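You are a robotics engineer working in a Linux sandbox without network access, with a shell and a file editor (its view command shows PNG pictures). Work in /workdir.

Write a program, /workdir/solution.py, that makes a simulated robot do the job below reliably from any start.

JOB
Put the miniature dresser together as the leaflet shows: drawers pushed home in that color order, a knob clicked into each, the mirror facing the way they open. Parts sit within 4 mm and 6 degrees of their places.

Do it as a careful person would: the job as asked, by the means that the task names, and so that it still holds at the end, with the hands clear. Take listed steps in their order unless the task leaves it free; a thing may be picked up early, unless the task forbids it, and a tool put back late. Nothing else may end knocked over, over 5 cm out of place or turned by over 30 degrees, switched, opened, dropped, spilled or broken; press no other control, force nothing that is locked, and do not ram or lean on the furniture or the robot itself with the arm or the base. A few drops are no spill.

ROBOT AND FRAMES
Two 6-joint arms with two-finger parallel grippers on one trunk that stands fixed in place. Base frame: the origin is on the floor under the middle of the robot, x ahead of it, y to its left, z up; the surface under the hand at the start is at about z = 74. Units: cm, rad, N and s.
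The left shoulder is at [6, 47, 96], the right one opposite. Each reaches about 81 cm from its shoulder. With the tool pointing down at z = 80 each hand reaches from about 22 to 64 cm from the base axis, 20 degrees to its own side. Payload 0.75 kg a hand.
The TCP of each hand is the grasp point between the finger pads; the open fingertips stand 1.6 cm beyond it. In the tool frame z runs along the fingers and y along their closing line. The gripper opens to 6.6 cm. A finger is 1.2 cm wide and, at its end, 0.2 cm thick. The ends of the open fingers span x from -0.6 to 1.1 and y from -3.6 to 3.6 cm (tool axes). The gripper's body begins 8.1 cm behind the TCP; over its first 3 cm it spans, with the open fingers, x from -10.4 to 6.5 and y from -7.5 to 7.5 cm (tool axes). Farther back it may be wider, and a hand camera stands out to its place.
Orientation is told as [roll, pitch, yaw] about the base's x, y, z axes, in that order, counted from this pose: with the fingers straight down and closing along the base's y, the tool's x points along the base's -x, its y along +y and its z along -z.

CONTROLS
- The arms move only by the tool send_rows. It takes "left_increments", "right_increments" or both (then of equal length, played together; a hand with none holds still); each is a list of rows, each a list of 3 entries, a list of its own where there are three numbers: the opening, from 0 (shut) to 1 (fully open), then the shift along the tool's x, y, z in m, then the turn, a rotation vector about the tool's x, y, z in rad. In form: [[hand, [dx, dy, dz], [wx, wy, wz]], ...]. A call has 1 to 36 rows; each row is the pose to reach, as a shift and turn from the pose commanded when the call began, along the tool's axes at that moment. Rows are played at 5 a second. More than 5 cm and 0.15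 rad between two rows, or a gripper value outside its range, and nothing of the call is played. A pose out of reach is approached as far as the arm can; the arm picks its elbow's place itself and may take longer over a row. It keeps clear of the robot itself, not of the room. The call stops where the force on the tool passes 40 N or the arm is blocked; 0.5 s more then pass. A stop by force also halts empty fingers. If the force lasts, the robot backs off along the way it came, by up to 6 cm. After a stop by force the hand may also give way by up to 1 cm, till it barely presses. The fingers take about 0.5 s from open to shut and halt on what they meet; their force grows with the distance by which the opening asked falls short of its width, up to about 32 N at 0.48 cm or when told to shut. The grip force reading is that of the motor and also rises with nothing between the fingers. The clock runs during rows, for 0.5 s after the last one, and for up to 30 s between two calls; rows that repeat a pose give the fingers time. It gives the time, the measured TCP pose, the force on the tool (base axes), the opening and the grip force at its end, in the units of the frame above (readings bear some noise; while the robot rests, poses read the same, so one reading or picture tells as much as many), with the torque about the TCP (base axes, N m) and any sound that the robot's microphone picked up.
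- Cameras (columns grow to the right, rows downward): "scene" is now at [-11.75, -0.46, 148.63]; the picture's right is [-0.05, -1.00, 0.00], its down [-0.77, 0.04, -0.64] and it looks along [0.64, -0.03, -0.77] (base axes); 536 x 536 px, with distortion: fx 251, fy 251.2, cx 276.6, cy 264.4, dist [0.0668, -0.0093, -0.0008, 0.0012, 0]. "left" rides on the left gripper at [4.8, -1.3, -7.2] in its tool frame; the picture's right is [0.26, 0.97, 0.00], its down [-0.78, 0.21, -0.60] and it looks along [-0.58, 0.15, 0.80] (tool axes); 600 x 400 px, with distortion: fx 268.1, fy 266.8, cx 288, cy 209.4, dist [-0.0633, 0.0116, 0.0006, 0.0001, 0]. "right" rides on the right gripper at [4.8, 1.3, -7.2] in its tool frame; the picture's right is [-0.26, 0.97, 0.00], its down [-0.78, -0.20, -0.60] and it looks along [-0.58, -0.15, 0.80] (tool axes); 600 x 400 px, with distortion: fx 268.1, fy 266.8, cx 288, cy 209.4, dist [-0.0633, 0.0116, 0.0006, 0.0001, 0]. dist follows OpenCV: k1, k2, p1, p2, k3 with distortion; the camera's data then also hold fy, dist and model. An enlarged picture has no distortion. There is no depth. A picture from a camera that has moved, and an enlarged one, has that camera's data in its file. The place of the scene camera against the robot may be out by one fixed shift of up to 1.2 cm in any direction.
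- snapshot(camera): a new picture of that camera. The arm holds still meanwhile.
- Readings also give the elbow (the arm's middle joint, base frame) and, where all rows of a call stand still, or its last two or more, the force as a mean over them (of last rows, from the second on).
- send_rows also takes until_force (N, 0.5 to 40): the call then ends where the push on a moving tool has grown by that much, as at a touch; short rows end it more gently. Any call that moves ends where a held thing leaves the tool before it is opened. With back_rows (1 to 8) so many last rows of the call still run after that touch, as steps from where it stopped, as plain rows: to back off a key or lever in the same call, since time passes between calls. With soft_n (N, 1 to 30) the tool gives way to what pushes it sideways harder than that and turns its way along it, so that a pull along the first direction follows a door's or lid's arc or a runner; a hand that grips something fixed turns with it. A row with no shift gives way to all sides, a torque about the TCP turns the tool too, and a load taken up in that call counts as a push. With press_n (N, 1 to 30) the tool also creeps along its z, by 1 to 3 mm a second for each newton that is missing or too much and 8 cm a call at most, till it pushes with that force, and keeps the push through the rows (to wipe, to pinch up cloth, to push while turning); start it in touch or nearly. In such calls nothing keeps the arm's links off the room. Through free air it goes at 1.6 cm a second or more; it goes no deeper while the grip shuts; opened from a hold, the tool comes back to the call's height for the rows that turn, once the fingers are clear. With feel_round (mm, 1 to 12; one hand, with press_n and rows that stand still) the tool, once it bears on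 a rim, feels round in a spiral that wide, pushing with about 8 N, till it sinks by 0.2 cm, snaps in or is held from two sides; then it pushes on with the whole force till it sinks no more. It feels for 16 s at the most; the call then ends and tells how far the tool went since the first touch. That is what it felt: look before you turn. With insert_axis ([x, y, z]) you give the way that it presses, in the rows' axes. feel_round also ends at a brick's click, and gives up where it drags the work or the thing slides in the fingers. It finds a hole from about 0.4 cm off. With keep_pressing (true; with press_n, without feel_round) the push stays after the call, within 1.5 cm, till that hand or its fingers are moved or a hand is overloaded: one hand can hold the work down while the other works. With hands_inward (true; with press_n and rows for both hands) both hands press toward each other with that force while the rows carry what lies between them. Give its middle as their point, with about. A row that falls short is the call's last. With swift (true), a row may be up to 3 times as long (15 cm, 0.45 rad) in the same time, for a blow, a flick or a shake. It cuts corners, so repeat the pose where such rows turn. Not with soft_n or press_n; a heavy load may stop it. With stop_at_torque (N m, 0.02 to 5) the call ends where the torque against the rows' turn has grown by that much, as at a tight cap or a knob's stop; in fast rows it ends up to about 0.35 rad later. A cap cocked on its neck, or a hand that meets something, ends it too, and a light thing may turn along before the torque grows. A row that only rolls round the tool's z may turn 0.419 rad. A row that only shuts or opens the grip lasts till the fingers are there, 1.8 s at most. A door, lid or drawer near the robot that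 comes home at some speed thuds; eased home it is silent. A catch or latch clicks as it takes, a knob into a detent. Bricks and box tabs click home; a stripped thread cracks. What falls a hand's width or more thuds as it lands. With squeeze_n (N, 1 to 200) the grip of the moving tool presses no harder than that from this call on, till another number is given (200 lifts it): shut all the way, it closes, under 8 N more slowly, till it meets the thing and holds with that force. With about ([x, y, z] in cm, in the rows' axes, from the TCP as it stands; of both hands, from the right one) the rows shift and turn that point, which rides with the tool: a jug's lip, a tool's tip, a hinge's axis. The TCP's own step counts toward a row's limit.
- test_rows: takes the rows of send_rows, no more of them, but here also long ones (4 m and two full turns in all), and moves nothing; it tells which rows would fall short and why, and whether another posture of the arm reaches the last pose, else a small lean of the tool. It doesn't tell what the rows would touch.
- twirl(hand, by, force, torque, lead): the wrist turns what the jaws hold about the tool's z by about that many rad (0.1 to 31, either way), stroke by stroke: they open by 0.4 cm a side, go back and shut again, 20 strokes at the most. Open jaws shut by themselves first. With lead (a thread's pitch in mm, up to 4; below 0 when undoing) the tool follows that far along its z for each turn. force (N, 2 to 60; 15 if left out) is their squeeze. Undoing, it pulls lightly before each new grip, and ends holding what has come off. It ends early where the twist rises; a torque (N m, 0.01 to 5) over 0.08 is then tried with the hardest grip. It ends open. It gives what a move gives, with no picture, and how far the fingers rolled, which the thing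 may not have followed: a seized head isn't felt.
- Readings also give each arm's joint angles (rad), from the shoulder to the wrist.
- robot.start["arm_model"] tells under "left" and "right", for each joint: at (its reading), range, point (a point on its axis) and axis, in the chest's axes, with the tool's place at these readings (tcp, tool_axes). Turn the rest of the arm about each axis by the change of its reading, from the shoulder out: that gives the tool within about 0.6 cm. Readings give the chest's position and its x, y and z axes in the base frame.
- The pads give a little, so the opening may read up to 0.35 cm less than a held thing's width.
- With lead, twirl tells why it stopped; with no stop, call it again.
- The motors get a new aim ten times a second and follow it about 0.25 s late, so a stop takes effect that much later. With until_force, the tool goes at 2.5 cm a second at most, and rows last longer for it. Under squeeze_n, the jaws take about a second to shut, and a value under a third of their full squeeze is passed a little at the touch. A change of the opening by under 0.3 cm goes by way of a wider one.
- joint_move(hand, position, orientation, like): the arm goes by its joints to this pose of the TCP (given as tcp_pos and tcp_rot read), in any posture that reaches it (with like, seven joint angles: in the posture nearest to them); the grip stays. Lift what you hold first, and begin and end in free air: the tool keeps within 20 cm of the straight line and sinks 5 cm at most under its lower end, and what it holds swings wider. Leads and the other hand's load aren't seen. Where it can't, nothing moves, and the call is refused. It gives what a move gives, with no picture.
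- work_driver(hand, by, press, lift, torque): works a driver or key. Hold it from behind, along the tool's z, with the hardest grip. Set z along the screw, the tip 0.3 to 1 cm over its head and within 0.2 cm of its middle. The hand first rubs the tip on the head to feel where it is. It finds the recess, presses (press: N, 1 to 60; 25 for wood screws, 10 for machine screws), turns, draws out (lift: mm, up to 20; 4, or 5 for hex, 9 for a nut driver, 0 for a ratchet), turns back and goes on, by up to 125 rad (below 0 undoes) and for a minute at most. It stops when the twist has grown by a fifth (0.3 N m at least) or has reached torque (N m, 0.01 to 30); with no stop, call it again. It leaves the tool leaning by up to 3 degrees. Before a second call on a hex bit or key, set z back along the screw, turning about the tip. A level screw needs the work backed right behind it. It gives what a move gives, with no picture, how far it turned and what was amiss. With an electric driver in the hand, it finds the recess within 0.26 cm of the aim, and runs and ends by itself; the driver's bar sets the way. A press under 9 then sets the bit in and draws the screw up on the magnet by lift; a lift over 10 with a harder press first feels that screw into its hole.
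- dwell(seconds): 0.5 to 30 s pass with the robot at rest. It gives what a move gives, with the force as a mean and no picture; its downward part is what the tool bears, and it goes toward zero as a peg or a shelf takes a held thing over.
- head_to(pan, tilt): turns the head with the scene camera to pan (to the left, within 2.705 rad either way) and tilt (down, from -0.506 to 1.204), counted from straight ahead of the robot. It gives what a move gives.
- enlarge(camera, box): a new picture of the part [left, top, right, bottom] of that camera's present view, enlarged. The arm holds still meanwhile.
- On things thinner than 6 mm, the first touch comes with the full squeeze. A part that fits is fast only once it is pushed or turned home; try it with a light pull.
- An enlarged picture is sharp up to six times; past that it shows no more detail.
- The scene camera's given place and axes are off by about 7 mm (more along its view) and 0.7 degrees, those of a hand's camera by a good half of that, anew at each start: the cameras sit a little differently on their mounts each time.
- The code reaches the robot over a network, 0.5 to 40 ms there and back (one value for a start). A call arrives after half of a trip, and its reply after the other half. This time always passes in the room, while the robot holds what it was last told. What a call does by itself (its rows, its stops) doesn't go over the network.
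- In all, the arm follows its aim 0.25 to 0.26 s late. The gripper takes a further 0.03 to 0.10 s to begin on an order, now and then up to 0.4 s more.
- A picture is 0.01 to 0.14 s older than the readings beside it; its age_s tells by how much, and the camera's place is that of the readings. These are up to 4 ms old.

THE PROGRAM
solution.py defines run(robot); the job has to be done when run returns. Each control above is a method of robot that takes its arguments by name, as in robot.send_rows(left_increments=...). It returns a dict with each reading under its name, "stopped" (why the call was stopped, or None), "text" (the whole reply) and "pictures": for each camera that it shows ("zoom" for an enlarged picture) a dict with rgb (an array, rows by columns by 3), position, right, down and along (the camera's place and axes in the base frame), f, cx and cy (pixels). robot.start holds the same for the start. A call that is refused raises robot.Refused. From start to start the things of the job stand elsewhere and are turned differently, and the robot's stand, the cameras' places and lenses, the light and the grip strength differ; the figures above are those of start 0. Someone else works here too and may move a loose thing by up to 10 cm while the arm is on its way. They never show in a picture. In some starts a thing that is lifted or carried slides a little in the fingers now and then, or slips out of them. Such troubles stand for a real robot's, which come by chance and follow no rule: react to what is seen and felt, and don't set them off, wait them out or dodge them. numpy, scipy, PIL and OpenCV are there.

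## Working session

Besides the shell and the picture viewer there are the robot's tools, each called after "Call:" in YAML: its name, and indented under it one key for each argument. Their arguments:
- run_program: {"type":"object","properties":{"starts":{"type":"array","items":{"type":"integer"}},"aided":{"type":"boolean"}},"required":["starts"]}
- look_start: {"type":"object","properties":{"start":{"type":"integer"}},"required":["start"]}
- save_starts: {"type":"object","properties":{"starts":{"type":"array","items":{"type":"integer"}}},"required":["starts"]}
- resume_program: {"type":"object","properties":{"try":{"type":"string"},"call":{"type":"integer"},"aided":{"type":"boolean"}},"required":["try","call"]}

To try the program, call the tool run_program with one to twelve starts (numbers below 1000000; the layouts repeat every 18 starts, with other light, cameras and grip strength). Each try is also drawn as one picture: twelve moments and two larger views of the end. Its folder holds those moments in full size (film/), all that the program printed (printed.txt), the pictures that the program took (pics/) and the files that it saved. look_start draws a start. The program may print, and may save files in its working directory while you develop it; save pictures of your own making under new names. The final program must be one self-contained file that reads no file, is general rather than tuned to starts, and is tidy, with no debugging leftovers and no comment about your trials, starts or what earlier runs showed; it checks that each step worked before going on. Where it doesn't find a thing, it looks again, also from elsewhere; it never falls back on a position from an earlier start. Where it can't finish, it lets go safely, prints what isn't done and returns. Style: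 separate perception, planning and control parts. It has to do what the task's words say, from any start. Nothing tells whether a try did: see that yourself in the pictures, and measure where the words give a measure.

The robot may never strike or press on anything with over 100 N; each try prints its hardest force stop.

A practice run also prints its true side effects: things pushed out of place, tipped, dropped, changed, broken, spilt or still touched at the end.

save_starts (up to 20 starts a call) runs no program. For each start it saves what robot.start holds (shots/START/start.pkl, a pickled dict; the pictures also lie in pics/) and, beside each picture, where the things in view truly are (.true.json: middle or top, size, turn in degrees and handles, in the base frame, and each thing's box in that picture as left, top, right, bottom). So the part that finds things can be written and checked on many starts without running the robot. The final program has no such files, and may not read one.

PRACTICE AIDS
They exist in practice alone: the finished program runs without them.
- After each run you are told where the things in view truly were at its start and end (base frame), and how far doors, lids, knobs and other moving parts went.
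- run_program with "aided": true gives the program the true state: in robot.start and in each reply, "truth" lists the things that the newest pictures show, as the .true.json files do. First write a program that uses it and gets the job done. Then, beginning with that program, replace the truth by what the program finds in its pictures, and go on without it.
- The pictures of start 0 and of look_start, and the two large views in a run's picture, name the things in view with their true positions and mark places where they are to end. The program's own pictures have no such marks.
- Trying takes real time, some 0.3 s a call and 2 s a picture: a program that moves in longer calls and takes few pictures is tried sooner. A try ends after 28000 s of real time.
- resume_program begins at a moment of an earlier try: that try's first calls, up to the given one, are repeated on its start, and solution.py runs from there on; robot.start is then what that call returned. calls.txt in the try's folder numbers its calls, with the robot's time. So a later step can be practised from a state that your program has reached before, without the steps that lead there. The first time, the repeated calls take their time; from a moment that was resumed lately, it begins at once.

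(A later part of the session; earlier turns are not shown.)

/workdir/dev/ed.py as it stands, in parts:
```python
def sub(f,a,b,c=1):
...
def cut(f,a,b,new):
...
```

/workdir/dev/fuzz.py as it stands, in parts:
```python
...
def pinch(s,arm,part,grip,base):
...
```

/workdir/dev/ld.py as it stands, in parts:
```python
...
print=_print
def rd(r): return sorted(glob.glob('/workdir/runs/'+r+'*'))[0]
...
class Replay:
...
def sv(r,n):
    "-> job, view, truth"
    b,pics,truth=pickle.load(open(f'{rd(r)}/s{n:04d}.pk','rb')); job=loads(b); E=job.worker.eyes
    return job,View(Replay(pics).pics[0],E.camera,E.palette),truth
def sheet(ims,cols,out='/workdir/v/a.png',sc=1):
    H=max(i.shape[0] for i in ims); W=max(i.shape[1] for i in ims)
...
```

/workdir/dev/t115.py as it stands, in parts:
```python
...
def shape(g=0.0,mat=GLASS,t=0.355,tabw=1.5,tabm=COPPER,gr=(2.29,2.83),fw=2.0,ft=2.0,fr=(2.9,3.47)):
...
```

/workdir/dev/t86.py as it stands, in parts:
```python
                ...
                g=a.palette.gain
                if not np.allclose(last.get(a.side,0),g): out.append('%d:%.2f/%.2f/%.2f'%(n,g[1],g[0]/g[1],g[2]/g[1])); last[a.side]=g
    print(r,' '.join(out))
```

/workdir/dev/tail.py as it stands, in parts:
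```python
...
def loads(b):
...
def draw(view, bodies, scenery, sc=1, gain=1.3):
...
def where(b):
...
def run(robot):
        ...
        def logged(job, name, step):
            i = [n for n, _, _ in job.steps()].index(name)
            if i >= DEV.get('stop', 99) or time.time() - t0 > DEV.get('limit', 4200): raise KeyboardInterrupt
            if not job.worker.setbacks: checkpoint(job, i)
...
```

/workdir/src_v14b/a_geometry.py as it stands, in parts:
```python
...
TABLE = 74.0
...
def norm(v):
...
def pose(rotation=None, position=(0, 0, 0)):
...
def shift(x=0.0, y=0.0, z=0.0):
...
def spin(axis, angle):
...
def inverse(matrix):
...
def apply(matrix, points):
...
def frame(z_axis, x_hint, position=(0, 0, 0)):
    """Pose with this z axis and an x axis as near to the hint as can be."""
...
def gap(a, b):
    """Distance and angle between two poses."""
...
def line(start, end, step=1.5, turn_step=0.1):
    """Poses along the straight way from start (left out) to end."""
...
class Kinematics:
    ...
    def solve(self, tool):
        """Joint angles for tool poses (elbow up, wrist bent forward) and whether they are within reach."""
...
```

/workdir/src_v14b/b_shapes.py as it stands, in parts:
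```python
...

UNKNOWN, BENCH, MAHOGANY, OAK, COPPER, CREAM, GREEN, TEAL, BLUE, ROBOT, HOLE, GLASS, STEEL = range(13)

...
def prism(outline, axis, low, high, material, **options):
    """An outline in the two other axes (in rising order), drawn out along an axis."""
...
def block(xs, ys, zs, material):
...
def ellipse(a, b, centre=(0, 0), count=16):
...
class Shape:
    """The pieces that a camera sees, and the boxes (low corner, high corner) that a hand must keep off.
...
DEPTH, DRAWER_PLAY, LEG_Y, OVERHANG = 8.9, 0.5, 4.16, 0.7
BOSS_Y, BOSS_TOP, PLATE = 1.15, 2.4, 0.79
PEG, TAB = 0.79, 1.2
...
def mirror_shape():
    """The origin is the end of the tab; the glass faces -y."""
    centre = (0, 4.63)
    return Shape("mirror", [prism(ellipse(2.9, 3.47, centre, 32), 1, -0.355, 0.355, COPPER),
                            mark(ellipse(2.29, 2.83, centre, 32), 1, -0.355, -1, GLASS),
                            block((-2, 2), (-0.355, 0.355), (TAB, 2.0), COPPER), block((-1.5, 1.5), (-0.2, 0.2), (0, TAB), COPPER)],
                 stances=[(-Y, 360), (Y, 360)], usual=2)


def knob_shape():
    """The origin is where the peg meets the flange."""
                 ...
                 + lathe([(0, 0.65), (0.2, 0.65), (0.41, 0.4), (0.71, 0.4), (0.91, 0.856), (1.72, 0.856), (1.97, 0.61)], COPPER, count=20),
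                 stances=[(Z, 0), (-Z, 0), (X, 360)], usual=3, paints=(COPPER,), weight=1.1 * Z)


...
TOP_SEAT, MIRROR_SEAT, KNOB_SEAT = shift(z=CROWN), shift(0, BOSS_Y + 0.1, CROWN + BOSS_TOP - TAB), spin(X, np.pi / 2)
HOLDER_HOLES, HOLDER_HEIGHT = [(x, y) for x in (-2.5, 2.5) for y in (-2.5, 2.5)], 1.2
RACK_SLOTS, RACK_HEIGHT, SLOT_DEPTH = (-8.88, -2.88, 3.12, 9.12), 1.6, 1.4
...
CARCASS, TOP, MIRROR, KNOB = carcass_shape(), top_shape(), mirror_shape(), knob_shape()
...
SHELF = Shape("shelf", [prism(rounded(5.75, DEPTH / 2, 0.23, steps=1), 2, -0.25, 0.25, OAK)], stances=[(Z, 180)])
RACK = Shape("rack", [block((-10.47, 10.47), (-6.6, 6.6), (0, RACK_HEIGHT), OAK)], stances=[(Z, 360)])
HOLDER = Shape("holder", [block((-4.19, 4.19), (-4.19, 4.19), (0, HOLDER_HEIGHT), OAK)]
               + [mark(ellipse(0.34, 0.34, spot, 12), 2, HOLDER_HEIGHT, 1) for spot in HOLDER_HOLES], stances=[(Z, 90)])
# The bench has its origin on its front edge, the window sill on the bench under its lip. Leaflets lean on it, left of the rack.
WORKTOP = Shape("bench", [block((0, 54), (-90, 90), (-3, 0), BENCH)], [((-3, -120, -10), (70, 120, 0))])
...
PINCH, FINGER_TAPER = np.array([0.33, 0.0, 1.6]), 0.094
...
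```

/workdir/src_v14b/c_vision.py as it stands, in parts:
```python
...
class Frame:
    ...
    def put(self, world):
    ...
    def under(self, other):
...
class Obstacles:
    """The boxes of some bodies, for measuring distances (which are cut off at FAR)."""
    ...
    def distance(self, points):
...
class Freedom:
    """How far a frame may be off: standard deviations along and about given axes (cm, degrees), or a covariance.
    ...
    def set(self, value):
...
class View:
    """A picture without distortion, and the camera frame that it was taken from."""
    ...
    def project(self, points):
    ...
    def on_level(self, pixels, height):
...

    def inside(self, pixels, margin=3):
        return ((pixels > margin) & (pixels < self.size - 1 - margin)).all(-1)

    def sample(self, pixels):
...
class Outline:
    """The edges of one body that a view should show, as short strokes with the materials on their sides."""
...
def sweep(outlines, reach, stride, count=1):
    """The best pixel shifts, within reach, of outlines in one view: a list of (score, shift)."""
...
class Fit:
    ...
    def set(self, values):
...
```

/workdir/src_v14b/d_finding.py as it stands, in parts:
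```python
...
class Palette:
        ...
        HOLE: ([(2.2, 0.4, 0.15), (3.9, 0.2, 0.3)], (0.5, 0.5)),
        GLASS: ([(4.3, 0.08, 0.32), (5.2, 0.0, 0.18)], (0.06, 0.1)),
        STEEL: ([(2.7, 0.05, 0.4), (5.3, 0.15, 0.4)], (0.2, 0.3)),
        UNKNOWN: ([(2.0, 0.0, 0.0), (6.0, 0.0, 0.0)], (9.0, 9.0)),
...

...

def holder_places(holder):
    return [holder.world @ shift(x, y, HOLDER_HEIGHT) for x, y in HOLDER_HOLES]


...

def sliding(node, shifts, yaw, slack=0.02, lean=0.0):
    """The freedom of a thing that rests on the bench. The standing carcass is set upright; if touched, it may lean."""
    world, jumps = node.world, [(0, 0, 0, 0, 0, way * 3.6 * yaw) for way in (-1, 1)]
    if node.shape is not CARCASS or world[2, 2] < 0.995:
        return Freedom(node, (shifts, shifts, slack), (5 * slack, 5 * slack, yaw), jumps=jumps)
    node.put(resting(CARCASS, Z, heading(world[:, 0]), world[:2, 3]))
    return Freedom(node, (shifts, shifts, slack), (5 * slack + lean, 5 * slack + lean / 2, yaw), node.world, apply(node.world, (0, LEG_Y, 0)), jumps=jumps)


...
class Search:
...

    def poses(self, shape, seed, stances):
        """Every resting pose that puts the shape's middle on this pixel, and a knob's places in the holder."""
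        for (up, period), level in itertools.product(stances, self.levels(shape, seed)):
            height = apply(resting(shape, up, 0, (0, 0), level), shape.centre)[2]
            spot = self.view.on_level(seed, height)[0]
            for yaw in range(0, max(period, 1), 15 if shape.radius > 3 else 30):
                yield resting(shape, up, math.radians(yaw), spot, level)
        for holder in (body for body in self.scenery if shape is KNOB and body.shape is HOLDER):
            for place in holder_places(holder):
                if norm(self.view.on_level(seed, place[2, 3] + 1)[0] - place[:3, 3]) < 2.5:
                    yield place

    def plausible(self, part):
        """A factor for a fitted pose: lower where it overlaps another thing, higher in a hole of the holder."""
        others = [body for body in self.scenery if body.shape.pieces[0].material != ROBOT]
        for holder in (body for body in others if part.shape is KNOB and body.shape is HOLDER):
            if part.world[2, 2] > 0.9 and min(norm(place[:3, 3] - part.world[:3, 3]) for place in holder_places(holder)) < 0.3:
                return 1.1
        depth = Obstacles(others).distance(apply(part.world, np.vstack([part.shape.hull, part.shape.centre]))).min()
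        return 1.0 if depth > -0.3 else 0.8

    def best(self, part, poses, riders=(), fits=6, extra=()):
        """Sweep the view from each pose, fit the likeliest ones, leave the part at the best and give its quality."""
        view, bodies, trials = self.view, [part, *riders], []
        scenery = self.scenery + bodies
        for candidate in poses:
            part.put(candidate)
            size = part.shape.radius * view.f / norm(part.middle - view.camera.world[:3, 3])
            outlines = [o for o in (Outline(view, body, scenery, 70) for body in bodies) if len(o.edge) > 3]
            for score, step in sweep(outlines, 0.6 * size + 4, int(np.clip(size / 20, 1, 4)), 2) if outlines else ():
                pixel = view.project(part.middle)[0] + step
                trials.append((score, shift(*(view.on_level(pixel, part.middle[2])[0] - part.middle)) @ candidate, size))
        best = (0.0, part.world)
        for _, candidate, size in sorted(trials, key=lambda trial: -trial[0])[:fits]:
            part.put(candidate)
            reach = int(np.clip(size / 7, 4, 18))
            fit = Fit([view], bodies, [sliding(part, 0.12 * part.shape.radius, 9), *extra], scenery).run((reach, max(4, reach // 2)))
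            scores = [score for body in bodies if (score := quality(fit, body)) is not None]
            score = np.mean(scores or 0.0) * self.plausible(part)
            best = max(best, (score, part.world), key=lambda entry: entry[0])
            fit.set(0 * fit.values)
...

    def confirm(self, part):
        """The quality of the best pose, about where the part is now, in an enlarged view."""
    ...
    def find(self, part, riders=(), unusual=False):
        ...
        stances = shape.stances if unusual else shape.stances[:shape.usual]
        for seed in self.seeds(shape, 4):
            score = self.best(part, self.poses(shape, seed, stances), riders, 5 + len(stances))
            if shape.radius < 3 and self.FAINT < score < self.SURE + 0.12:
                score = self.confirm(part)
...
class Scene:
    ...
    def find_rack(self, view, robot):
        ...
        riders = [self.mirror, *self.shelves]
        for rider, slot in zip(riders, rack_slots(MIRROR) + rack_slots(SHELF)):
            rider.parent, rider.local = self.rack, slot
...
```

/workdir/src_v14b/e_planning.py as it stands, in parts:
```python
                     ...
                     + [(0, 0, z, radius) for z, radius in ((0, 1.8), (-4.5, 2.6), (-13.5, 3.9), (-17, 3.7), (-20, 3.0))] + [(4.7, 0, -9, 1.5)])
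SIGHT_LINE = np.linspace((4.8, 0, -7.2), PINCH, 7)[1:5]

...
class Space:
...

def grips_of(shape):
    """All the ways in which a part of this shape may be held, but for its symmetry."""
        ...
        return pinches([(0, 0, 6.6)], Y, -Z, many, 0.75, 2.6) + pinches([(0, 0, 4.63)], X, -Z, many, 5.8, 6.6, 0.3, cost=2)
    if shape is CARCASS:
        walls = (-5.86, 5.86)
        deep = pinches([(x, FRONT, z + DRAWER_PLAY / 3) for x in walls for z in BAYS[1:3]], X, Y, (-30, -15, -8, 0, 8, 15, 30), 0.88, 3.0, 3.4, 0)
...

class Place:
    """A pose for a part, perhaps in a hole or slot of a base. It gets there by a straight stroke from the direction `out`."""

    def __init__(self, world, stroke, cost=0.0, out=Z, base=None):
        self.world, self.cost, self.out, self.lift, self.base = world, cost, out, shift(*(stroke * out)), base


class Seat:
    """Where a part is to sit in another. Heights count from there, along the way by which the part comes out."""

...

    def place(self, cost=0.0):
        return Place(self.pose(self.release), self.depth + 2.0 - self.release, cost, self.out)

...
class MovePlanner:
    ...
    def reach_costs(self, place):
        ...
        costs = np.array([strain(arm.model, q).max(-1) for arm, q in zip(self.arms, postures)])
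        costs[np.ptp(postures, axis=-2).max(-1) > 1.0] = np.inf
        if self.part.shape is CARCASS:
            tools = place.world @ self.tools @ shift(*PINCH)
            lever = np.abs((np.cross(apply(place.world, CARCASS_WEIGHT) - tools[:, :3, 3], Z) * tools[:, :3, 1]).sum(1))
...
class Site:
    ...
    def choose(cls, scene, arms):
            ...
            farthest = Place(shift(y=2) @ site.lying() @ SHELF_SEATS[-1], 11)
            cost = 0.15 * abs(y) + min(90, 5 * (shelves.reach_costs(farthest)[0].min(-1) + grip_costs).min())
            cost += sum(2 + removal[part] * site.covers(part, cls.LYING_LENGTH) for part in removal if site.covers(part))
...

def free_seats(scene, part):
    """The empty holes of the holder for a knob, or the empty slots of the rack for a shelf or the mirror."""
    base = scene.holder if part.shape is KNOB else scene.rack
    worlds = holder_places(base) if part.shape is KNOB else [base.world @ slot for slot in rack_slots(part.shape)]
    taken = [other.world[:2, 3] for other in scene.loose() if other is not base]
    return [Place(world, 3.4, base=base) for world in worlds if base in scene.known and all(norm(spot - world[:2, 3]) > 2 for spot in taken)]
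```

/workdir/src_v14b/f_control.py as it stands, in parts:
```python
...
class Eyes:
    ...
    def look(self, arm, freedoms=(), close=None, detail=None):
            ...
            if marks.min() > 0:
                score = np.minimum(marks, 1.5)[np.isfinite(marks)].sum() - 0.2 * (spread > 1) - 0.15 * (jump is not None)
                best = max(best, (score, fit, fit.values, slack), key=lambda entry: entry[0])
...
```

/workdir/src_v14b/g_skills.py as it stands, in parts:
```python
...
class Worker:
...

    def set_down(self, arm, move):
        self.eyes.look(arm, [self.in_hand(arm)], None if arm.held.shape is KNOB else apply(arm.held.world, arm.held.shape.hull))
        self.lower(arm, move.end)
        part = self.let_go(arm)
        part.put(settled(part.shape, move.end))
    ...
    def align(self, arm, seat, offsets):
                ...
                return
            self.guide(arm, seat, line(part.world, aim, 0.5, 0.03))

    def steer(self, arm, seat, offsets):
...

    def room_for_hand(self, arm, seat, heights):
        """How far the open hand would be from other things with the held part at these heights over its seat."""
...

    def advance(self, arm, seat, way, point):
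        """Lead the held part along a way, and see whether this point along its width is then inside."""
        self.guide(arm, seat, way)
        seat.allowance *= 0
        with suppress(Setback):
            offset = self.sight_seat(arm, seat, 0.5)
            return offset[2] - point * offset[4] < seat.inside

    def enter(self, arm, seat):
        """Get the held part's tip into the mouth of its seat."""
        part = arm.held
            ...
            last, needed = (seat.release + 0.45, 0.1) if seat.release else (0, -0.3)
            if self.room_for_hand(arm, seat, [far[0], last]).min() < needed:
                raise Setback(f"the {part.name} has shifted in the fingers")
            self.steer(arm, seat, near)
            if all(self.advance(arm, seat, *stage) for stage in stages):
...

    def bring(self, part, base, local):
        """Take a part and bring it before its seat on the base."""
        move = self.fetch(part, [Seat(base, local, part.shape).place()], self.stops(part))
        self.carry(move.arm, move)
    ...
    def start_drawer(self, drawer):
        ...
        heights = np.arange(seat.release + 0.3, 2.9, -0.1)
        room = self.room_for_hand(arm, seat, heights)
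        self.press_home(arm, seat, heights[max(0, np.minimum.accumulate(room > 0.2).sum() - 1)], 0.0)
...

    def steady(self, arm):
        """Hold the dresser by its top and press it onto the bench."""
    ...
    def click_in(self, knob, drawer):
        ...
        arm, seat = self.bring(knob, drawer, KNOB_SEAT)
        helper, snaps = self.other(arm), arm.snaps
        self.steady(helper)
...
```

```bash
cd /workdir && cat > dev/e1.py <<'EOF'
exec(open('/workdir/dev/ed.py').read())
# A
sub('g','''        """Lead the held part along a way, and see whether this point along its width is then inside."""
        self.guide(arm, seat, way)
        seat.allowance *= 0
''','''        """Lead the held part along a way, and see whether this point along its width is then inside.

        A knob that is inside hides its peg, so it is judged by how far the hand has got.
        """
        self.guide(arm, seat, way)
        seat.allowance *= 0
        if arm.held.shape is KNOB:
            return seat.offset(arm.held)[2] < seat.inside + 0.1
''')
# B
sub('f',"- 0.2 * (spread > 1) - 0.15 * (jump is not None)","- 0.2 * (spread > 1) - 0.2 * (slack > 0) - 0.15 * (jump is not None)")
# C
sub('e',"SIGHT_LINE = np.linspace((4.8, 0, -7.2), PINCH, 7)[1:5]","HAND_EYE = np.array([4.8, 0.0, -7.2])\nSIGHT_LINE = np.linspace(HAND_EYE, PINCH, 7)[1:5]")
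cut('e',"def grips_of(shape):",'    if shape is CARCASS:\n        walls','''def knob_grips():
    """Grips on a knob's head. Those cost more in which the hand's camera would only graze the drawer's front."""
    grips = (pinches([(0, 0, 1.25)], X, -Z, range(-40, 41, 10), 1.7, 3.0, 0.45, -0.6)
             + pinches([(0, 0, 1.25)], X, -Z, [-70, -60, -50, 50, 60, 70], 1.7, 3.0, 0.36, -0.6))
    for grip in grips:
        grip.cost += np.clip(1.2 * (4.5 - apply(grip.tool, HAND_EYE)[2]), 0, 4)
    return (grips + pinches([(0, 0, 1.2)], X, -Z, [-150, -135, -120, -105, 105, 120, 135, 150], 1.7, 3.0, 0.25, -0.6)
            + pinches([(0, 0, 0.59)], Z, X, [0], 2.76, 4.4, 0.45, cost=4))


def boss_grips(offsets):
    """Grips on the top's boss, at these distances from its middle."""
    return [grip for x, tilt in itertools.product(offsets, range(-60, 61, 10))
            for grip in edge_pinches([(x, BOSS_Y, PLATE + 0.18 + abs(tilt) / 300)], Y, -Z, [tilt], 2.3, 4.2, abs(x))]


def grips_of(shape):
    """All the ways in which a part of this shape may be held, but for its symmetry."""
    some, many = range(-45, 46, 15), range(-70, 71, 10)
    if shape is SHELF:
        return (pinches([(0, 2.2 - DEPTH / 2, 0)], Z, Y, range(-30, 31, 10), 0.5, 2.2)
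                + pinches([(0, 1.3 - DEPTH / 2, 0)], Z, Y, range(-45, 46, 5), 0.5, 2.2, cost=0.8))
    if shape is KNOB:
        return knob_grips()
    if shape is TOP:
        return boss_grips([0])
    if shape is MIRROR:
        return pinches([(0, 0, 6.6)], Y, -Z, many, 0.75, 2.6, view=1.5) + pinches([(0, 0, 4.63)], X, -Z, many, 5.8, 6.6, 0.3, cost=2.5)
''')
# D, E shapes
cut('b','''    centre = (0, 4.63)''','def knob_shape','''    centre = (0, 4.63)
    pieces = [prism(ellipse(2.87, 3.45, centre, 32), 1, -0.33, 0.33, COPPER),
              prism(ellipse(2.29, 2.83, centre, 32), 1, -0.4, -0.33, UNKNOWN, round_sides=True),
              block((-2, 2), (-0.33, 0.33), (TAB, 2.0), COPPER), block((-1.55, 1.55), (-0.2, 0.2), (0, TAB), STEEL)]
    return Shape("mirror", pieces, [((-2.9, -0.8, 0), (2.9, 0.8, 8.1))], stances=[(up, 360) for up in (-Y, Y, X, -X)], usual=2)


''')
sub('b',"stances=[(Z, 0), (-Z, 0), (X, 360)], usual=3, paints=(COPPER,), weight=1.1 * Z)","stances=[(Z, 0), (-Z, 0), (X, 360), ((1, 0, 0.22), 360)], usual=4, paints=(COPPER,), weight=1.05 * Z)")
sub('b',"ROBOT, HOLE, GLASS, STEEL = range(13)","ROBOT, HOLE, STEEL = range(12)")
sub('d',"        GLASS: ([(4.3, 0.08, 0.32), (5.2, 0.0, 0.18)], (0.06, 0.1)),\n","")
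sub('b','''# The bench has its origin on its front edge''','''# The holes and slots that a base has for parts of a shape, as poses in its frame.
IN_SLOT = shift(z=RACK_HEIGHT - SLOT_DEPTH) @ spin(Z, -np.pi / 2)
NESTS = {(HOLDER, KNOB): [shift(x, y, HOLDER_HEIGHT) for x, y in HOLDER_HOLES],
         (RACK, MIRROR): [shift(RACK_SLOTS[0], 0, 0.05) @ IN_SLOT],
         (RACK, SHELF): [shift(x, 0, DEPTH / 2) @ IN_SLOT @ spin(X, -np.pi / 2) for x in RACK_SLOTS[1:]]}
# The bench has its origin on its front edge''')
cut('d','def holder_places(holder):','def sliding(','''def nests(shape, bases):
    """The poses of the holes or slots that these bodies have for a part of this shape."""
    return [base.world @ nest for base in bases for nest in NESTS.get((base.shape, shape), ())]


def leans(part):
    """Whether a large part is askew, as where it has fallen against something."""
    ups = np.vstack([np.eye(3), -np.eye(3), *(up for up, _ in part.shape.stances)])
    return part.shape.radius > 3 and (ups @ part.world[2, :3]).max() < math.cos(0.04)


''')
sub('d','''    if node.shape is not CARCASS or world[2, 2] < 0.995:
''','''    if node.shape is not CARCASS or world[2, 2] < 0.995:
        slack = 0.25 if leans(node) else slack
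''')
cut('d','''    def poses(self, shape, seed, stances):''','    def confirm(self, part):','''    def poses(self, shape, seed, stances):
        """Every resting pose that puts the shape's middle on this pixel, and its holes or slots near there."""
        for (up, period), level in itertools.product(stances, self.levels(shape, seed)):
            height = apply(resting(shape, up, 0, (0, 0), level), shape.centre)[2]
            spot = self.view.on_level(seed, height)[0]
            for yaw in range(0, max(period, 1), 15 if shape.radius > 3 else 30):
                yield resting(shape, up, math.radians(yaw), spot, level)
        for nest in nests(shape, self.scenery):
            middle = apply(nest, shape.centre)
            if norm(self.view.on_level(seed, middle[2])[0] - middle) < 2.5:
                yield nest

    def plausible(self, part):
        """A factor for a fitted pose: lower where it overlaps another thing or is askew, higher in a hole or slot."""
        others, world = [body for body in self.scenery if body.shape.pieces[0].material != ROBOT], part.world
        for nest in nests(part.shape, others):
            if nest[2, :3] @ world[2, :3] > 0.9 and norm(nest[:3, 3] - world[:3, 3]) < 0.2 + 0.06 * part.shape.radius:
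                return 1.1
        depth = Obstacles(others).distance(apply(world, np.vstack([part.shape.hull, part.shape.centre]))).min()
        return (1.0 if depth > -0.3 else 0.8) * (0.92 if leans(part) else 1.0)

    def refine(self, bodies, freedoms):
        """Fit a part, given with its riders, from where it is; the quality and the pose that this gives."""
        part, view = bodies[0], self.view
        reach = int(np.clip(view.size_of(part) / 7, 4, 18))
        fit = Fit([view], bodies, freedoms, self.scenery + bodies).run((reach, max(4, reach // 2)))
        scores = [score for body in bodies if (score := quality(fit, body)) is not None]
        result = np.mean(scores or 0.0) * self.plausible(part), part.world
        fit.set(0 * fit.values)
        return result

    def refine_askew(self, bodies):
        """The same for a part that may lean on something. Its distance follows from its lowest corner being on the bench."""
        part = bodies[0]
        part.put(self.refine(bodies, [Freedom(part, (0.6, 0.6, 0.4), (6, 6, 5))])[1])
        sight = part.middle - self.view.camera.world[:3, 3]
        part.put(shift(*(sight * (TABLE - apply(part.world, part.shape.hull)[:, 2].min()) / sight[2])) @ part.world)
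        return self.refine(bodies, [Freedom(part, (0.2, 0.2, 0.03), 0.5)])

    def best(self, part, poses, riders=(), fits=6, extra=(), askew=False):
        """Sweep the view from each pose, fit the likeliest ones, leave the part at the best and give its quality."""
        view, bodies, trials, results = self.view, [part, *riders], [], [(0.0, part.world)]
        for candidate in poses:
            part.put(candidate)
            size = view.size_of(part)
            outlines = [o for o in (Outline(view, body, self.scenery + bodies, 70) for body in bodies) if len(o.edge) > 3]
            for score, step in sweep(outlines, 0.6 * size + 4, int(np.clip(size / 20, 1, 4)), 2) if outlines else ():
                pixel = view.project(part.middle)[0] + step
                trials.append((score, shift(*(view.on_level(pixel, part.middle[2])[0] - part.middle)) @ candidate))
        for _, candidate in sorted(trials, key=lambda trial: -trial[0])[:fits]:
            part.put(candidate)
            results.append(self.refine(bodies, [sliding(part, 0.12 * part.shape.radius, 9), *extra]))
        results.sort(key=lambda result: -result[0])
        for _, candidate in results[:3] * (askew and self.FAINT - 0.15 < results[0][0] < self.SURE):
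            part.put(candidate)
            results.append(self.refine_askew(bodies))
        score, world = max(results, key=lambda result: result[0])
        part.put(world)
        return score

''')
sub('d',"riders, 5 + len(stances))","riders, 5 + len(stances), askew=unusual and shape.radius > 3)")
sub('c','''    def inside(self, pixels, margin=3):''','''    def size_of(self, body):
        """A body's radius in pixels."""
        return body.shape.radius * self.f / norm(body.middle - self.camera.world[:3, 3])

    def inside(self, pixels, margin=3):''')
sub('d',"zip(riders, rack_slots(MIRROR) + rack_slots(SHELF))","zip(riders, NESTS[RACK, MIRROR] + NESTS[RACK, SHELF])")
sub('e','''    worlds = holder_places(base) if part.shape is KNOB else [base.world @ slot for slot in rack_slots(part.shape)]
''','')
sub('e',"for world in worlds if base in scene.known and all(norm(spot - world[:2, 3]) > 2 for spot in taken)]","for world in nests(part.shape, [base] * (base in scene.known))\n            if all(norm(spot - world[:2, 3]) > 2 for spot in taken)]")
# G
cut('g','''    def set_down(self, arm, move):''','''        self.lower(arm, move.end)
        part = self.let_go''','''    def room_for_hand(self, arm, poses, bodies):
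        """How far the open hand would be from these bodies with the held part at these poses."""
        postures = arm.model.solve(np.array(poses) @ inverse(arm.held.local))[0]
        rooms = Space(arm.model, [body for body in bodies if not body.under(arm.hand)], arm.grip.opening).clearance(postures)
        return np.where(np.isfinite(strain(arm.model, postures, 0.1)), rooms, -np.inf)

    def check_room(self, arm, poses, bodies, least):
        if self.room_for_hand(arm, poses, bodies).min() < least:
            raise Setback(f"the {arm.held.name} has shifted in the fingers")

    def set_down(self, arm, move):
        self.eyes.look(arm, [self.in_hand(arm)], None if arm.held.shape is KNOB else apply(arm.held.world, arm.held.shape.hull))
        self.check_room(arm, [move.end], self.scene.solids(), -0.35)
''')
cut('g','''    def room_for_hand(self, arm, seat, heights):''','    def advance(','')
sub('g','''                return
            self.guide(arm, seat, line(part.world, aim, 0.5, 0.03))''','''                return
            self.check_room(arm, [aim], self.scene.family(seat.base), -0.6)
            self.guide(arm, seat, line(part.world, aim, 0.5, 0.03))''')
sub('g','''            if self.room_for_hand(arm, seat, [far[0], last]).min() < needed:
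                raise Setback(f"the {part.name} has shifted in the fingers")
''','''            self.check_room(arm, [seat.pose(far[0]), seat.pose(last)], self.scene.family(seat.base), needed)
''')
sub('g',"room = self.room_for_hand(arm, seat, heights)","room = self.room_for_hand(arm, [seat.pose(height) for height in heights], self.scene.family(seat.base))")
# H
cut('e','class Place:','class Seat:','''class Place:
    """A pose for a part, perhaps in a hole or slot of a base. It gets there by a straight stroke from the direction `out`."""

    def __init__(self, world, stroke, cost=0.0, out=Z, base=None, barred_arms=()):
        self.world, self.cost, self.out, self.lift = world, cost, out, shift(*(stroke * out))
        self.base, self.barred_arms = base, barred_arms


''')
sub('e','''    def place(self, cost=0.0):
        return Place(self.pose(self.release), self.depth + 2.0 - self.release, cost, self.out)''','''    def place(self, barred_arms=()):
        return Place(self.pose(self.release), self.depth + 2.0 - self.release, out=self.out, barred_arms=barred_arms)''')
sub('e','''        costs[np.ptp(postures, axis=-2).max(-1) > 1.0] = np.inf
''','''        costs[np.ptp(postures, axis=-2).max(-1) > 1.0] = np.inf
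        costs[[arm in place.barred_arms for arm in self.arms]] = np.inf
''')
sub('e',"cost = 0.15 * abs(y) + min(90,","cost = 0.15 * abs(y) + 3 * max(0, abs(y - 2) - 13) + min(90,")
sub('g','''    def bring(self, part, base, local):
        """Take a part and bring it before its seat on the base."""
        move = self.fetch(part, [Seat(base, local, part.shape).place()], self.stops(part))''','''    def bring(self, part, base, local, barred_arms=()):
        """Take a part and bring it before its seat on the base."""
        move = self.fetch(part, [Seat(base, local, part.shape).place(barred_arms)], self.stops(part))''')
cut('g','    def steady(self, arm):','''        helper, snaps''','''    def holds(self, arm):
        """The grips by which an arm can hold the dresser's top, best first."""
        top = self.scene.top
        return [grip for _, grip in MovePlanner(self.scene, [arm], top, boss_grips([0, -1.2, 1.2, -2.4, 2.4])).touches(Place(top.world, 0.5))]

    def steady(self, arm):
        """Hold the dresser by its top and press it onto the bench."""
        top, beside = self.scene.top, Space(arm.model, [], 4.2, self.other(arm).balls())
        for room, grip in itertools.product((2.0, 0.3), self.holds(arm)):
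            if beside.clearance(arm.model.solve((top.world @ grip.tool)[None])[0])[0] > room:
                self.pinch(arm, top, grip, self.scene.carcass)
                return arm.straight(shift(z=-0.5) @ arm.tool, 0.3, free=False)
        raise Setback("no room to hold the dresser")

    def click_in(self, knob, drawer):
        """Press a knob into a drawer till it snaps, while the other hand holds the dresser."""
        arm, seat = self.bring(knob, drawer, KNOB_SEAT, [arm for arm in self.arms if not self.holds(self.other(arm))])
''')
sub('t',"DEV.get('limit', 4200)","DEV.get('limit', 6000)")
EOF
python dev/e1.py && grep -n "holder_places\|rack_slots\|GLASS" src/* dev/dry.py dev/off.py dev/fuzz.py dev/ld.py; cat dev/t117.py; cat dev/fuzz.py | head -70
```

```text
dev/dry.py:32:        if k not in S.known: k.put(holder_places(S.holder)[S.knobs.index(k)]); S.known.append(k)
exec(open('/workdir/dev/ld.py').read())
job=ck('031_start56',50); W=job.worker; S=job.scene; L,R=W.arms
print(R.held, R.tool[:3,3])
T=MovePlanner(S,[L],S.top).touches(Place(S.top.world,3.0))
print(len(T))
for _,g in T:
    t=S.top.world@g.tool; q=L.model.solve(t[None])[0]
    print(t[:3,2],t[:3,0],strain(L.model,q),Space(L.model,[],4.2,R.balls()).clearance(q))
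knob=R.held
for d in S.drawers[:2]:
  place=Seat(d,KNOB_SEAT,KNOB).place()
  P=MovePlanner(S,[R],knob); c=P.room_costs(place,P.reach_costs(place))[0]+np.array([g.cost for g in P.grips])[:,None]; Q=P.postures(place)[0]
  rows=[]
  for g,t in zip(*np.nonzero(np.isfinite(c))):
    ce,ra=arm_balls(R.model,Q[g,t,0],hand_balls(1.7)); ch=(ra>0)|(np.arange(len(ra))%10==4)|(np.arange(len(ra))%10==9)
    rooms=[Space(L.model,[],4.2,(ce[ch],np.maximum(ra[ch],1.2))).clearance(L.model.solve((S.top.world@gg.tool)[None])[0])[0] for _,gg in T]
    tool=place.world@P.twins[t]@P.grips[g].tool
    rows.append((c[g,t],max(rooms),tool[:3,2],tool[:3,0]))
  rows.sort(key=lambda r:r[0]); print(d.name,len(rows),sum(r[1]>2 for r in rows))
  for r in rows[:4]+[r for r in rows if r[1]>2][:4]: print('%.1f %.1f'%r[:2],*r[2:])
# dry runs on random layouts, with one "someone moves a thing" event
exec(open('/workdir/dev/dry.py').read().split("if __name__")[0])
def fits(S,b,gap=0.7):
    o=[x for x in S.known+S.clutter if not x.under(b) and x is not S.bench]; p=skin([b],1.0); r=S.rack.world[:3,3]
    return Obstacles(o).distance(p).min()>gap and p[:,0].min()>r[0]-19.5 and p[:,1].min()>r[1]-25 and p[:,0].max()<r[0]+15 and Obstacles([b]).distance(skin([x for x in o if x is not S.sill],1.5)).min()>gap
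def scatter(job,rnd):
    S=job.scene; r=S.rack.world[:3,3]
    for b in S.drawers+S.knobs+[S.carcass,S.top]: S.known.remove(b)
    def drop(b,xs,ys,up,gap=0.7):
        for _ in range(3000):
            b.put(resting(b.shape,up,rnd.uniform(-np.pi,np.pi),r[:2]+(rnd.uniform(*xs),rnd.uniform(*ys))))
            if fits(S,b,gap): S.known.append(b); return
        raise KeyError
    drop(S.carcass,(-8,8),(14,22),Z); drop(S.top,(2,8),(-20,-14),Z,0.3)
    for d in S.drawers: drop(d,(-15,11),(14,53),d.shape.stances[0][0],1.2)
    for k in S.knobs: drop(k,(-17,13),(-22,24),KNOB.stances[rnd.choice([0]*12+[1,2])][0],1.2)
pinch0=Worker.pinch; EV={}
def pinch(s,arm,part,grip,base):
    EV['n']-=1
    if EV['n']==0 and part is base and part not in s.scene.shelves+[s.scene.mirror]:
        S=s.scene; w=part.world; rnd=EV['rnd']
        for _ in range(200):
            a=rnd.uniform(0,6.3); part.put(shift(*(rnd.uniform(4,10)*np.array([np.cos(a),np.sin(a)])))@w)
            if fits(S,part) and w[2,3]<74+part.shape.radius+4: LOG.append('<moved>'); raise Setback('moved')
        part.put(w)
    return pinch0(s,arm,part,grip,base)
Worker.pinch=pinch
def fuzz(seed):
    rnd=np.random.default_rng(seed); EV.update(n=rnd.integers(1,20),rnd=rnd)
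    job=make(int(rnd.integers(18))); job.robot.Refused=KeyError; S=job.scene; LOG.clear(); t=time.time()
    S.known+=[k for k in S.knobs if k not in S.known]
    try: scatter(job,rnd)
    except KeyError: return
    out=[]; globals()['print']=lambda *a,**k:out.append(str(a[0])[:70])
    job.MOST_SETBACKS=3
    try: job.run()
    except Exception: out.append(traceback.format_exc()[-600:])
    globals()['print']=_print
    print(seed,'OK ' if 'together' in out[-1] else 'BAD','site',job.site and (float(job.site.x),float(job.site.y)),' '.join(LOG),'%.0fs'%(time.time()-t),[o for o in dict.fromkeys(out[:-1]) if 'moved' not in o] or '',out[-1] if 'Error' in out[-1] else '',flush=True)
    return job
if __name__=='__main__':
    for n in range(int(sys.argv[1]),int(sys.argv[2])): fuzz(n)
```

```bash
cd /workdir && sed -i 's/holder_places(S.holder)/nests(KNOB,[S.holder])/' dev/dry.py && export OMP_NUM_THREADS=1 && (python dev/dry.py 0 2 5 7 10 13 > /tmp/d1.txt 2>&1 &) ; grep -n "survey missing\|confirm\|slipped\|found" runs/031_start75/trace.txt | tail -20; grep -n "confirm" runs/031_start70/trace.txt | tail -5;  grep -n "confirm" runs/031_start71/trace.txt | tail -5
```

```text
56:   #93 survey missing [] moved [] 6.1s
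64:   #114 survey missing [] moved [] 11.1s
88:   #146 survey missing [] moved [] 7.7s
110:   #176 survey missing [] moved [] 7.7s
134:   #208 survey missing [] moved [] 6.5s
144:   #230 survey missing [] moved [] 10.1s
154:   #246 survey missing ['top'] moved [] 26.1s
156:   #250 survey missing ['top'] moved [] 28.0s
169:   #282 found top [ 52.8 -42.9  75.1] z[-0.07  0.28 -0.96] x[-0.97 -0.24  0.  ]
173:   #289 survey missing ['top'] moved [] 31.6s
175:   #293 survey missing ['top'] moved [] 24.0s
184:   #315 found top [ 52.9 -42.7  75.2] z[-0.08  0.27 -0.96] x[-0.96 -0.27 -0.  ]
188:   #322 survey missing ['top'] moved [] 33.0s
190:   #326 survey missing ['top'] moved [] 27.0s
203:fit the top: the top is not to be found
205:   #362 found top [ 53.9 -43.1  75.2] z[-0. -0.  1.] x[0.95 0.32 0.  ]
207:   #363 survey missing [] moved [] 26.7s
214:   #376 survey missing [] moved [('top', 0.6)] 10.8s
221:   #387 survey missing [] moved [] 8.5s
228:   #401 survey missing [] moved [('top', 0.6)] 7.7s
651:   #993 confirm 0.45 -> 0.42 knob [24.4 -7.2 75.4] z[ 0.  0. -1.] x[ 1.   -0.05  0.  ]
652:   #994 confirm 0.49 -> 0.57 knob [24.5 -7.8 74.8] z[-0.41  0.91  0.  ] x[ 0. -0.  1.]
654:   #1001 confirm 0.66 -> 0.60 knob [24.6 -7.9 74.8] z[-0.49  0.87  0.  ] x[ 0. -0.  1.]
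655:   #1002 confirm 0.61 -> 0.61 knob [24.5 -7.9 74.8] z[-0.48  0.88  0.  ] x[ 0. -0.  1.]
656:   #1003 confirm 0.66 -> 0.60 knob [24.6 -7.9 74.8] z[-0.48  0.88  0.  ] x[ 0. -0.  1.]
12:   #11 confirm 0.81 -> 0.83 knob [34.   5.1 75.4] z[-0.  0.  1.] x[1.   0.01 0.  ]
319:   #502 confirm 0.63 -> 0.64 knob [ 31.7 -19.5  74.8] z[0.03 1.   0.  ] x[-0. -0.  1.]
320:   #503 confirm 0.63 -> 0.62 knob [ 31.7 -19.5  74.8] z[0.03 1.   0.  ] x[-0. -0.  1.]
321:   #504 confirm 0.68 -> 0.66 knob [ 33.7 -17.6  75.4] z[-0. -0.  1.] x[ 1. -0.  0.]
```

```bash
cd /workdir && export OMP_NUM_THREADS=1 && sed -n 145,156p runs/031_start75/trace.txt; ls runs/031_start70/s*.pk runs/031_start71/s*.pk | tail -30 | tr '\n' ' '; cat > dev/t118.py <<'EOF'
exec(open('/workdir/dev/ld.py').read())
for n in (246,250,289):
    job,view,truth=sv('031_start75',n); S=job.scene; E=job.worker.eyes; t=time.time()
    if S.top in S.known: S.forget(S.top)
    s=Search(view,S.known+E.robot_bodies,None).find(S.top,[],True)
    print(n,'%.2f'%s,where(S.top),[(t['centre'],t['yaw'],t['tilt']) for t in truth if 'top' in t['name']],'%.0fs'%(time.time()-t))
cv2.imwrite('/workdir/v/a.png',draw(view,[S.top],S.known+[S.top],2))
EOF
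python dev/t118.py
```

```text
== 9 fit the top  #230 t=381 real=985
   plan top right last=True from [ 54. -43.  77.] along [ 0.33  0.1  -0.94] to [47. -9. 99.] along [-0.01  0.34 -0.94] cam [-0.01  0.94  0.34] 0.4s
   #232 look r 0.88/274 hand 0.07 0.2 | top q0.89 0.05 0.1  2.0s 
   #235 fingers (0, 200) -> 2.34
   #237 STOP stopped in row 8 (right hand): the held thing left the tool; the commanded pose is now the measured one
fit the top: the right arm stopped: stopped in row 8 (right hand): the held thing left the tool; the commanded pose is now the measured one
== 9 fit the top  #237 t=396 real=1011 c50
   #239 fingers (4.2, 200) -> 4.17
   #246 front []
   #246 survey missing ['top'] moved [] 26.1s
   #250 front []
   #250 survey missing ['top'] moved [] 28.0s
runs/031_start71/s0188.pk runs/031_start71/s0222.pk runs/031_start71/s0244.pk runs/031_start71/s0262.pk runs/031_start71/s0295.pk runs/031_start71/s0333.pk runs/031_start71/s0373.pk runs/031_start71/s0412.pk runs/031_start71/s0430.pk runs/031_start71/s0471.pk runs/031_start71/s0482.pk runs/031_start71/s0493.pk runs/031_start71/s0505.pk runs/031_start71/s0540.pk runs/031_start71/s0578.pk runs/031_start71/s0615.pk runs/031_start71/s0619.pk runs/031_start71/s0648.pk runs/031_start71/s0652.pk runs/031_start71/s0681.pk runs/031_start71/s0685.pk runs/031_start71/s0714.pk runs/031_start71/s0718.pk runs/031_start71/s0747.pk runs/031_start71/s0751.pk runs/031_start71/s0780.pk runs/031_start71/s0784.pk runs/031_start71/s0813.pk runs/031_start71/s0817.pk runs/031_start71/s0846.pk Traceback (most recent call last):
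  File "/workdir/dev/t118.py", line 5, in <module>
    s=Search(view,S.known+E.robot_bodies,None).find(S.top,[],True)
  File "/workdir/src/d_finding.py", line 259, in find
    score = self.best(part, self.poses(shape, seed, stances), riders, 5 + len(stances), askew=unusual and shape.radius > 3)
  File "/workdir/src/d_finding.py", line 242, in best
    for _, candidate in results[:3] * (askew and self.FAINT - 0.15 < results[0][0] < self.SURE):
                        ~~~~~~~~~~~~^~~~~~~~~~~~~~~~~~~~~~~~~~~~~~~~~~~~~~~~~~~~~~~~~~~~~~~~~~~
TypeError: can't multiply sequence by non-int of type 'numpy.bool'
```

```bash
cd /workdir && export OMP_NUM_THREADS=1 && cat > dev/e1.py <<'EOF'
exec(open('/workdir/dev/ed.py').read())
sub('d','''        for _, candidate in results[:3] * (askew and self.FAINT - 0.15 < results[0][0] < self.SURE):
            part.put(candidate)
            results.append(self.refine_askew(bodies))
''','''        if askew and self.FAINT - 0.15 < results[0][0] < self.SURE:
            for _, candidate in results[:3]:
                part.put(candidate)
                results.append(self.refine_askew(bodies))
''')
EOF
python dev/e1.py; python dev/t118.py; cat /tmp/d1.txt; ls runs/031_start70/s*.pk | tail -4
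```

```text
246 0.84 top [ 53.  -42.9  75.7] z[0.07 0.   1.  ] x[-0.96 -0.26  0.07] [([51.3, -42.9, 75.8], -165.0, 5)] 1s
250 0.85 top [ 53.  -42.9  75.7] z[0.07 0.   1.  ] x[-0.96 -0.26  0.07] [([51.3, -42.9, 75.8], -165.0, 5)] 1s
289 0.83 top [ 53.  -42.9  75.7] z[0.07 0.   1.  ] x[-0.96 -0.26  0.07] [([51.3, -42.9, 75.8], -165.0, 5)] 1s
runs/031_start70/s0911.pk
runs/031_start70/s0954.pk
runs/031_start70/s0960.pk
runs/031_start70/s1004.pk
```

```bash
cd /workdir && export OMP_NUM_THREADS=1 && cat > dev/t119.py <<'EOF'
exec(open('/workdir/dev/ld.py').read())
print([ (u.round(2),p) for u,p in KNOB.stances]); print([ (u.round(2),p) for u,p in MIRROR.stances])
for r,n in (('031_start70',1004),('031_start71',505)):
    b,pics,truth=pickle.load(open(f'{rd(r)}/s{n:04d}.pk','rb')); job=loads(b); E=job.worker.eyes; S=job.scene
    P=Replay(pics).pics; print(len(P),[p['rgb'].shape for p in P])
    print([(t['centre'],t['yaw'],t['tilt']) for t in truth if 'knob' in t['name']])
    view=View(P[0],E.camera,E.palette); close=[View(p,E.camera,E.palette) for p in P[1:]]
    def closer(points):
        m=points.mean(0); return min(close,key=lambda v:norm(v.project(m)[0]-v.size/2))
    k=[k for k in S.knobs if k not in S.known][0]
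    s=Search(view,S.known+E.robot_bodies,closer).find(k,[],True); print('%.2f'%s,where(k))
EOF
python dev/t119.py; cat /tmp/d1.txt
```

```text
[(array([0., 0., 1.]), 0), (array([ 0.,  0., -1.]), 0), (array([1., 0., 0.]), 360), (array([ 0.98, -0.  ,  0.22]), 360)]
[(array([-0., -1., -0.]), 360), (array([-0.,  1., -0.]), 360), (array([0.96, 0.  , 0.29]), 360), (array([-0.96, -0.  ,  0.29]), 360)]
8 [(536, 1027, 3), (536, 536, 3), (536, 536, 3), (536, 536, 3), (536, 536, 3), (536, 536, 3), (536, 536, 3), (536, 536, 3)]
[([41.3, 0.1, 89.7], 92.0, 90), ([41.3, 0.1, 85.0], -88.0, 90), ([41.3, 0.1, 80.3], -88.0, 90), ([25.1, -7.6, 74.8], -144.0, 78)]
0.81 knob [24.5 -7.8 74.8] z[-0.47  0.85  0.22] x[ 0.11 -0.19  0.98]
8 [(535, 1026, 3), (536, 536, 3), (536, 536, 3), (536, 536, 3), (536, 536, 3), (536, 536, 3), (536, 536, 3), (536, 536, 3)]
[([42.5, -30.7, 75.8], -109.0, 0), ([32.2, -18.6, 74.8], 172.0, 78), ([34.1, -16.8, 75.4], -157.0, 0), ([42.6, -25.7, 75.8], -7.0, 0)]
0.77 knob [ 31.7 -19.5  74.8] z[-0.02  0.98  0.22] x[ 0.01 -0.22  0.98]
```

```bash
cd /workdir && export OMP_NUM_THREADS=1 && cat > dev/t120.py <<'EOF'
exec(open('/workdir/dev/ld.py').read())
for d in sorted(glob.glob('/workdir/runs/031*')):
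    r=os.path.basename(d); fs=sorted(glob.glob(d+'/s0*.pk')); out=[]
    job,view,truth=sv(r,int(fs[0][-7:-3])); S=job.scene; E=job.worker.eyes
    spots=np.stack(np.meshgrid(np.arange(25, 50), np.arange(-35, 36), [TABLE]), -1).reshape(-1, 1, 3); view.palette=Palette.of_bench(view.sample(view.project(spots)[0])[:, 0])
    ok=S.find_rack(view,E.robot_bodies); out.append('rack %s %s'%(ok,S.rack.middle.round(1)))
    for f in fs[1:12:3]:
        job,view,truth=sv(r,int(f[-7:-3])); S=job.scene; E=job.worker.eyes; m=S.mirror
        fit=Fit([view],[m],[sliding(m,0.3,2,0.03)],S.known+E.robot_bodies).solve(); q=quality(fit,m); w=m.world; fit.set(0*fit.values)
        out.append('%.2f/%.2f'%(q or -1,gap(w,m.world)[0]))
    w=m.world; S.forget(m); s=Search(view,S.known+E.robot_bodies,None).find(m,[],True); out.append('find %.2f %.2f %.0f'%(s,gap(w,m.world)[0],57*gap(w,m.world)[1]))
    print(r,*out,flush=True)
EOF
python dev/t120.py; cat /tmp/d1.txt
```

```text
031_start41 rack True [ 42.4 -12.8  74.8] 0.90/0.03 0.90/0.02 0.91/0.02 0.90/0.02 find 0.99 0.02 0
031_start49 rack True [48.  -9.8 74.8] 0.88/0.02 0.88/0.01 0.90/0.01 0.90/0.02 find 0.34 23.91 95
031_start56 rack True [ 43.2 -28.6  74.8] 0.92/0.05 0.91/0.02 0.92/0.02 0.92/0.01 find 1.01 0.01 0
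031_start64 rack True [ 48.2 -25.   74.8] 0.92/0.05 0.91/0.02 0.90/0.02 0.90/0.01 find 0.99 0.02 0
031_start65 rack True [ 49.  -12.4  74.8] 0.91/0.03 0.91/0.02 0.88/0.02 0.90/0.02 find 0.99 0.02 0
031_start68 rack True [43.4 -8.6 74.8] 0.92/0.03 0.91/0.02 0.91/0.02 0.91/0.01 find 0.50 28.70 102
031_start69 rack True [ 47.8 -14.4  74.8] 0.92/0.03 0.92/0.02 0.91/0.01 0.91/0.02 find 1.00 0.02 1
031_start70 rack True [ 42.3 -19.   74.8] 0.89/0.03 0.92/0.01 0.92/0.01 0.93/0.01 find 0.34 16.94 119
031_start71 rack True [ 47.6 -14.7  74.8] 0.88/0.04 0.90/0.02 0.88/0.01 0.90/0.02 find 0.99 0.02 0
031_start72 rack True [ 42.  -19.2  74.8] 0.90/0.02 0.92/0.01 0.90/0.01 0.91/0.01 find 1.00 0.01 0
031_start73 rack True [ 42.9 -18.6  74.8] 0.91/0.02 0.90/0.01 0.91/0.02 0.90/0.02 find 0.40 19.03 120
031_start75 rack True [ 49.5 -23.7  74.8] 0.93/0.03 0.93/0.01 0.90/0.01 0.90/0.01 find 1.00 0.02 1
The dresser is together.
0 site 21.0 -1.0 caR[-1.5,14.7] shR shR shR caR[-1.4,10.5] toR* toR crL grL teL* teLw0.2 blL* blLw0.5 knR knR knR knR miR rows 2833 37s
The dresser is together.
2 site 21.0 -6.0 crL grL caR[-1.4,10.4] shR shR shR caR[-1.4,10.5] toR* toR crL grL teL* teLw0.5 blL* blLw0.5 knR knR knR knR miR rows 3030 43s
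```

```bash
cd /workdir && export OMP_NUM_THREADS=1 && cat > dev/e1.py <<'EOF'
exec(open('/workdir/dev/ed.py').read())
cut('d','def nests(shape, bases):','def leans(','''def nests(shape, bodies):
    """The empty holes or slots that some of these bodies have for a part of this shape, as (base, pose)."""
    every = [(base, base.world @ nest) for base in bodies for nest in NESTS.get((base.shape, shape), ())]
    return [(base, world) for base, world in every if all(norm((body.world - world)[:2, 3]) > 2 for body in bodies if body.shape is shape)]


''')
sub('d',"        for nest in nests(shape, self.scenery):\n","        for _, nest in nests(shape, self.scenery):\n")
sub('d',"        for nest in nests(part.shape, others):\n","        for _, nest in nests(part.shape, others):\n")
cut('d','''        for seed in self.seeds(shape, 4):''','''            if shape.radius < 3 and self.FAINT''','''        slots = [nest for base, nest in nests(shape, self.scenery) if base.shape is RACK]
        for poses in itertools.chain([slots], (self.poses(shape, seed, stances) for seed in self.seeds(shape, 4))):
            score = self.best(part, poses, riders, 5 + len(stances), askew=unusual and shape.radius > 3)
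''')
cut('e','def free_seats(scene, part):',None,'''def free_seats(scene, part):
    """The empty holes of the holder for a knob, or the empty slots of the rack for a shelf or the mirror."""
    return [Place(world, 3.4, base=base) for base, world in nests(part.shape, [scene.rack, *scene.loose()])]
''')
EOF
python dev/e1.py; sed -i 's/k.put(nests(KNOB,\[S.holder\])\[S.knobs.index(k)\])/k.put(S.holder.world@NESTS[HOLDER,KNOB][S.knobs.index(k)])/' dev/dry.py; python dev/t120.py | cut -c 1-12,70-; cat /tmp/d1.txt
```

```text
031_start41 02 0.90/0.02 find 0.99 0.02 0
031_start49 0.90/0.02 find 0.98 0.02 0
031_start56 02 0.92/0.01 find 1.01 0.01 0
031_start64 02 0.90/0.01 find 0.99 0.02 0
031_start65 02 0.90/0.02 find 0.99 0.02 0
031_start68 0.91/0.01 find 1.00 0.01 0
031_start69 01 0.91/0.02 find 1.00 0.02 1
031_start70 01 0.93/0.01 find 1.02 0.01 0
031_start71 01 0.90/0.02 find 0.99 0.02 0
031_start72 01 0.91/0.01 find 1.00 0.01 0
031_start73 02 0.90/0.02 find 0.99 0.02 0
031_start75 01 0.90/0.01 find 1.00 0.02 1
The dresser is together.
0 site 21.0 -1.0 caR[-1.5,14.7] shR shR shR caR[-1.4,10.5] toR* toR crL grL teL* teLw0.2 blL* blLw0.5 knR knR knR knR miR rows 2833 37s
The dresser is together.
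2 site 21.0 -6.0 crL grL caR[-1.4,10.4] shR shR shR caR[-1.4,10.5] toR* toR crL grL teL* teLw0.5 blL* blLw0.5 knR knR knR knR miR rows 3030 43s
```

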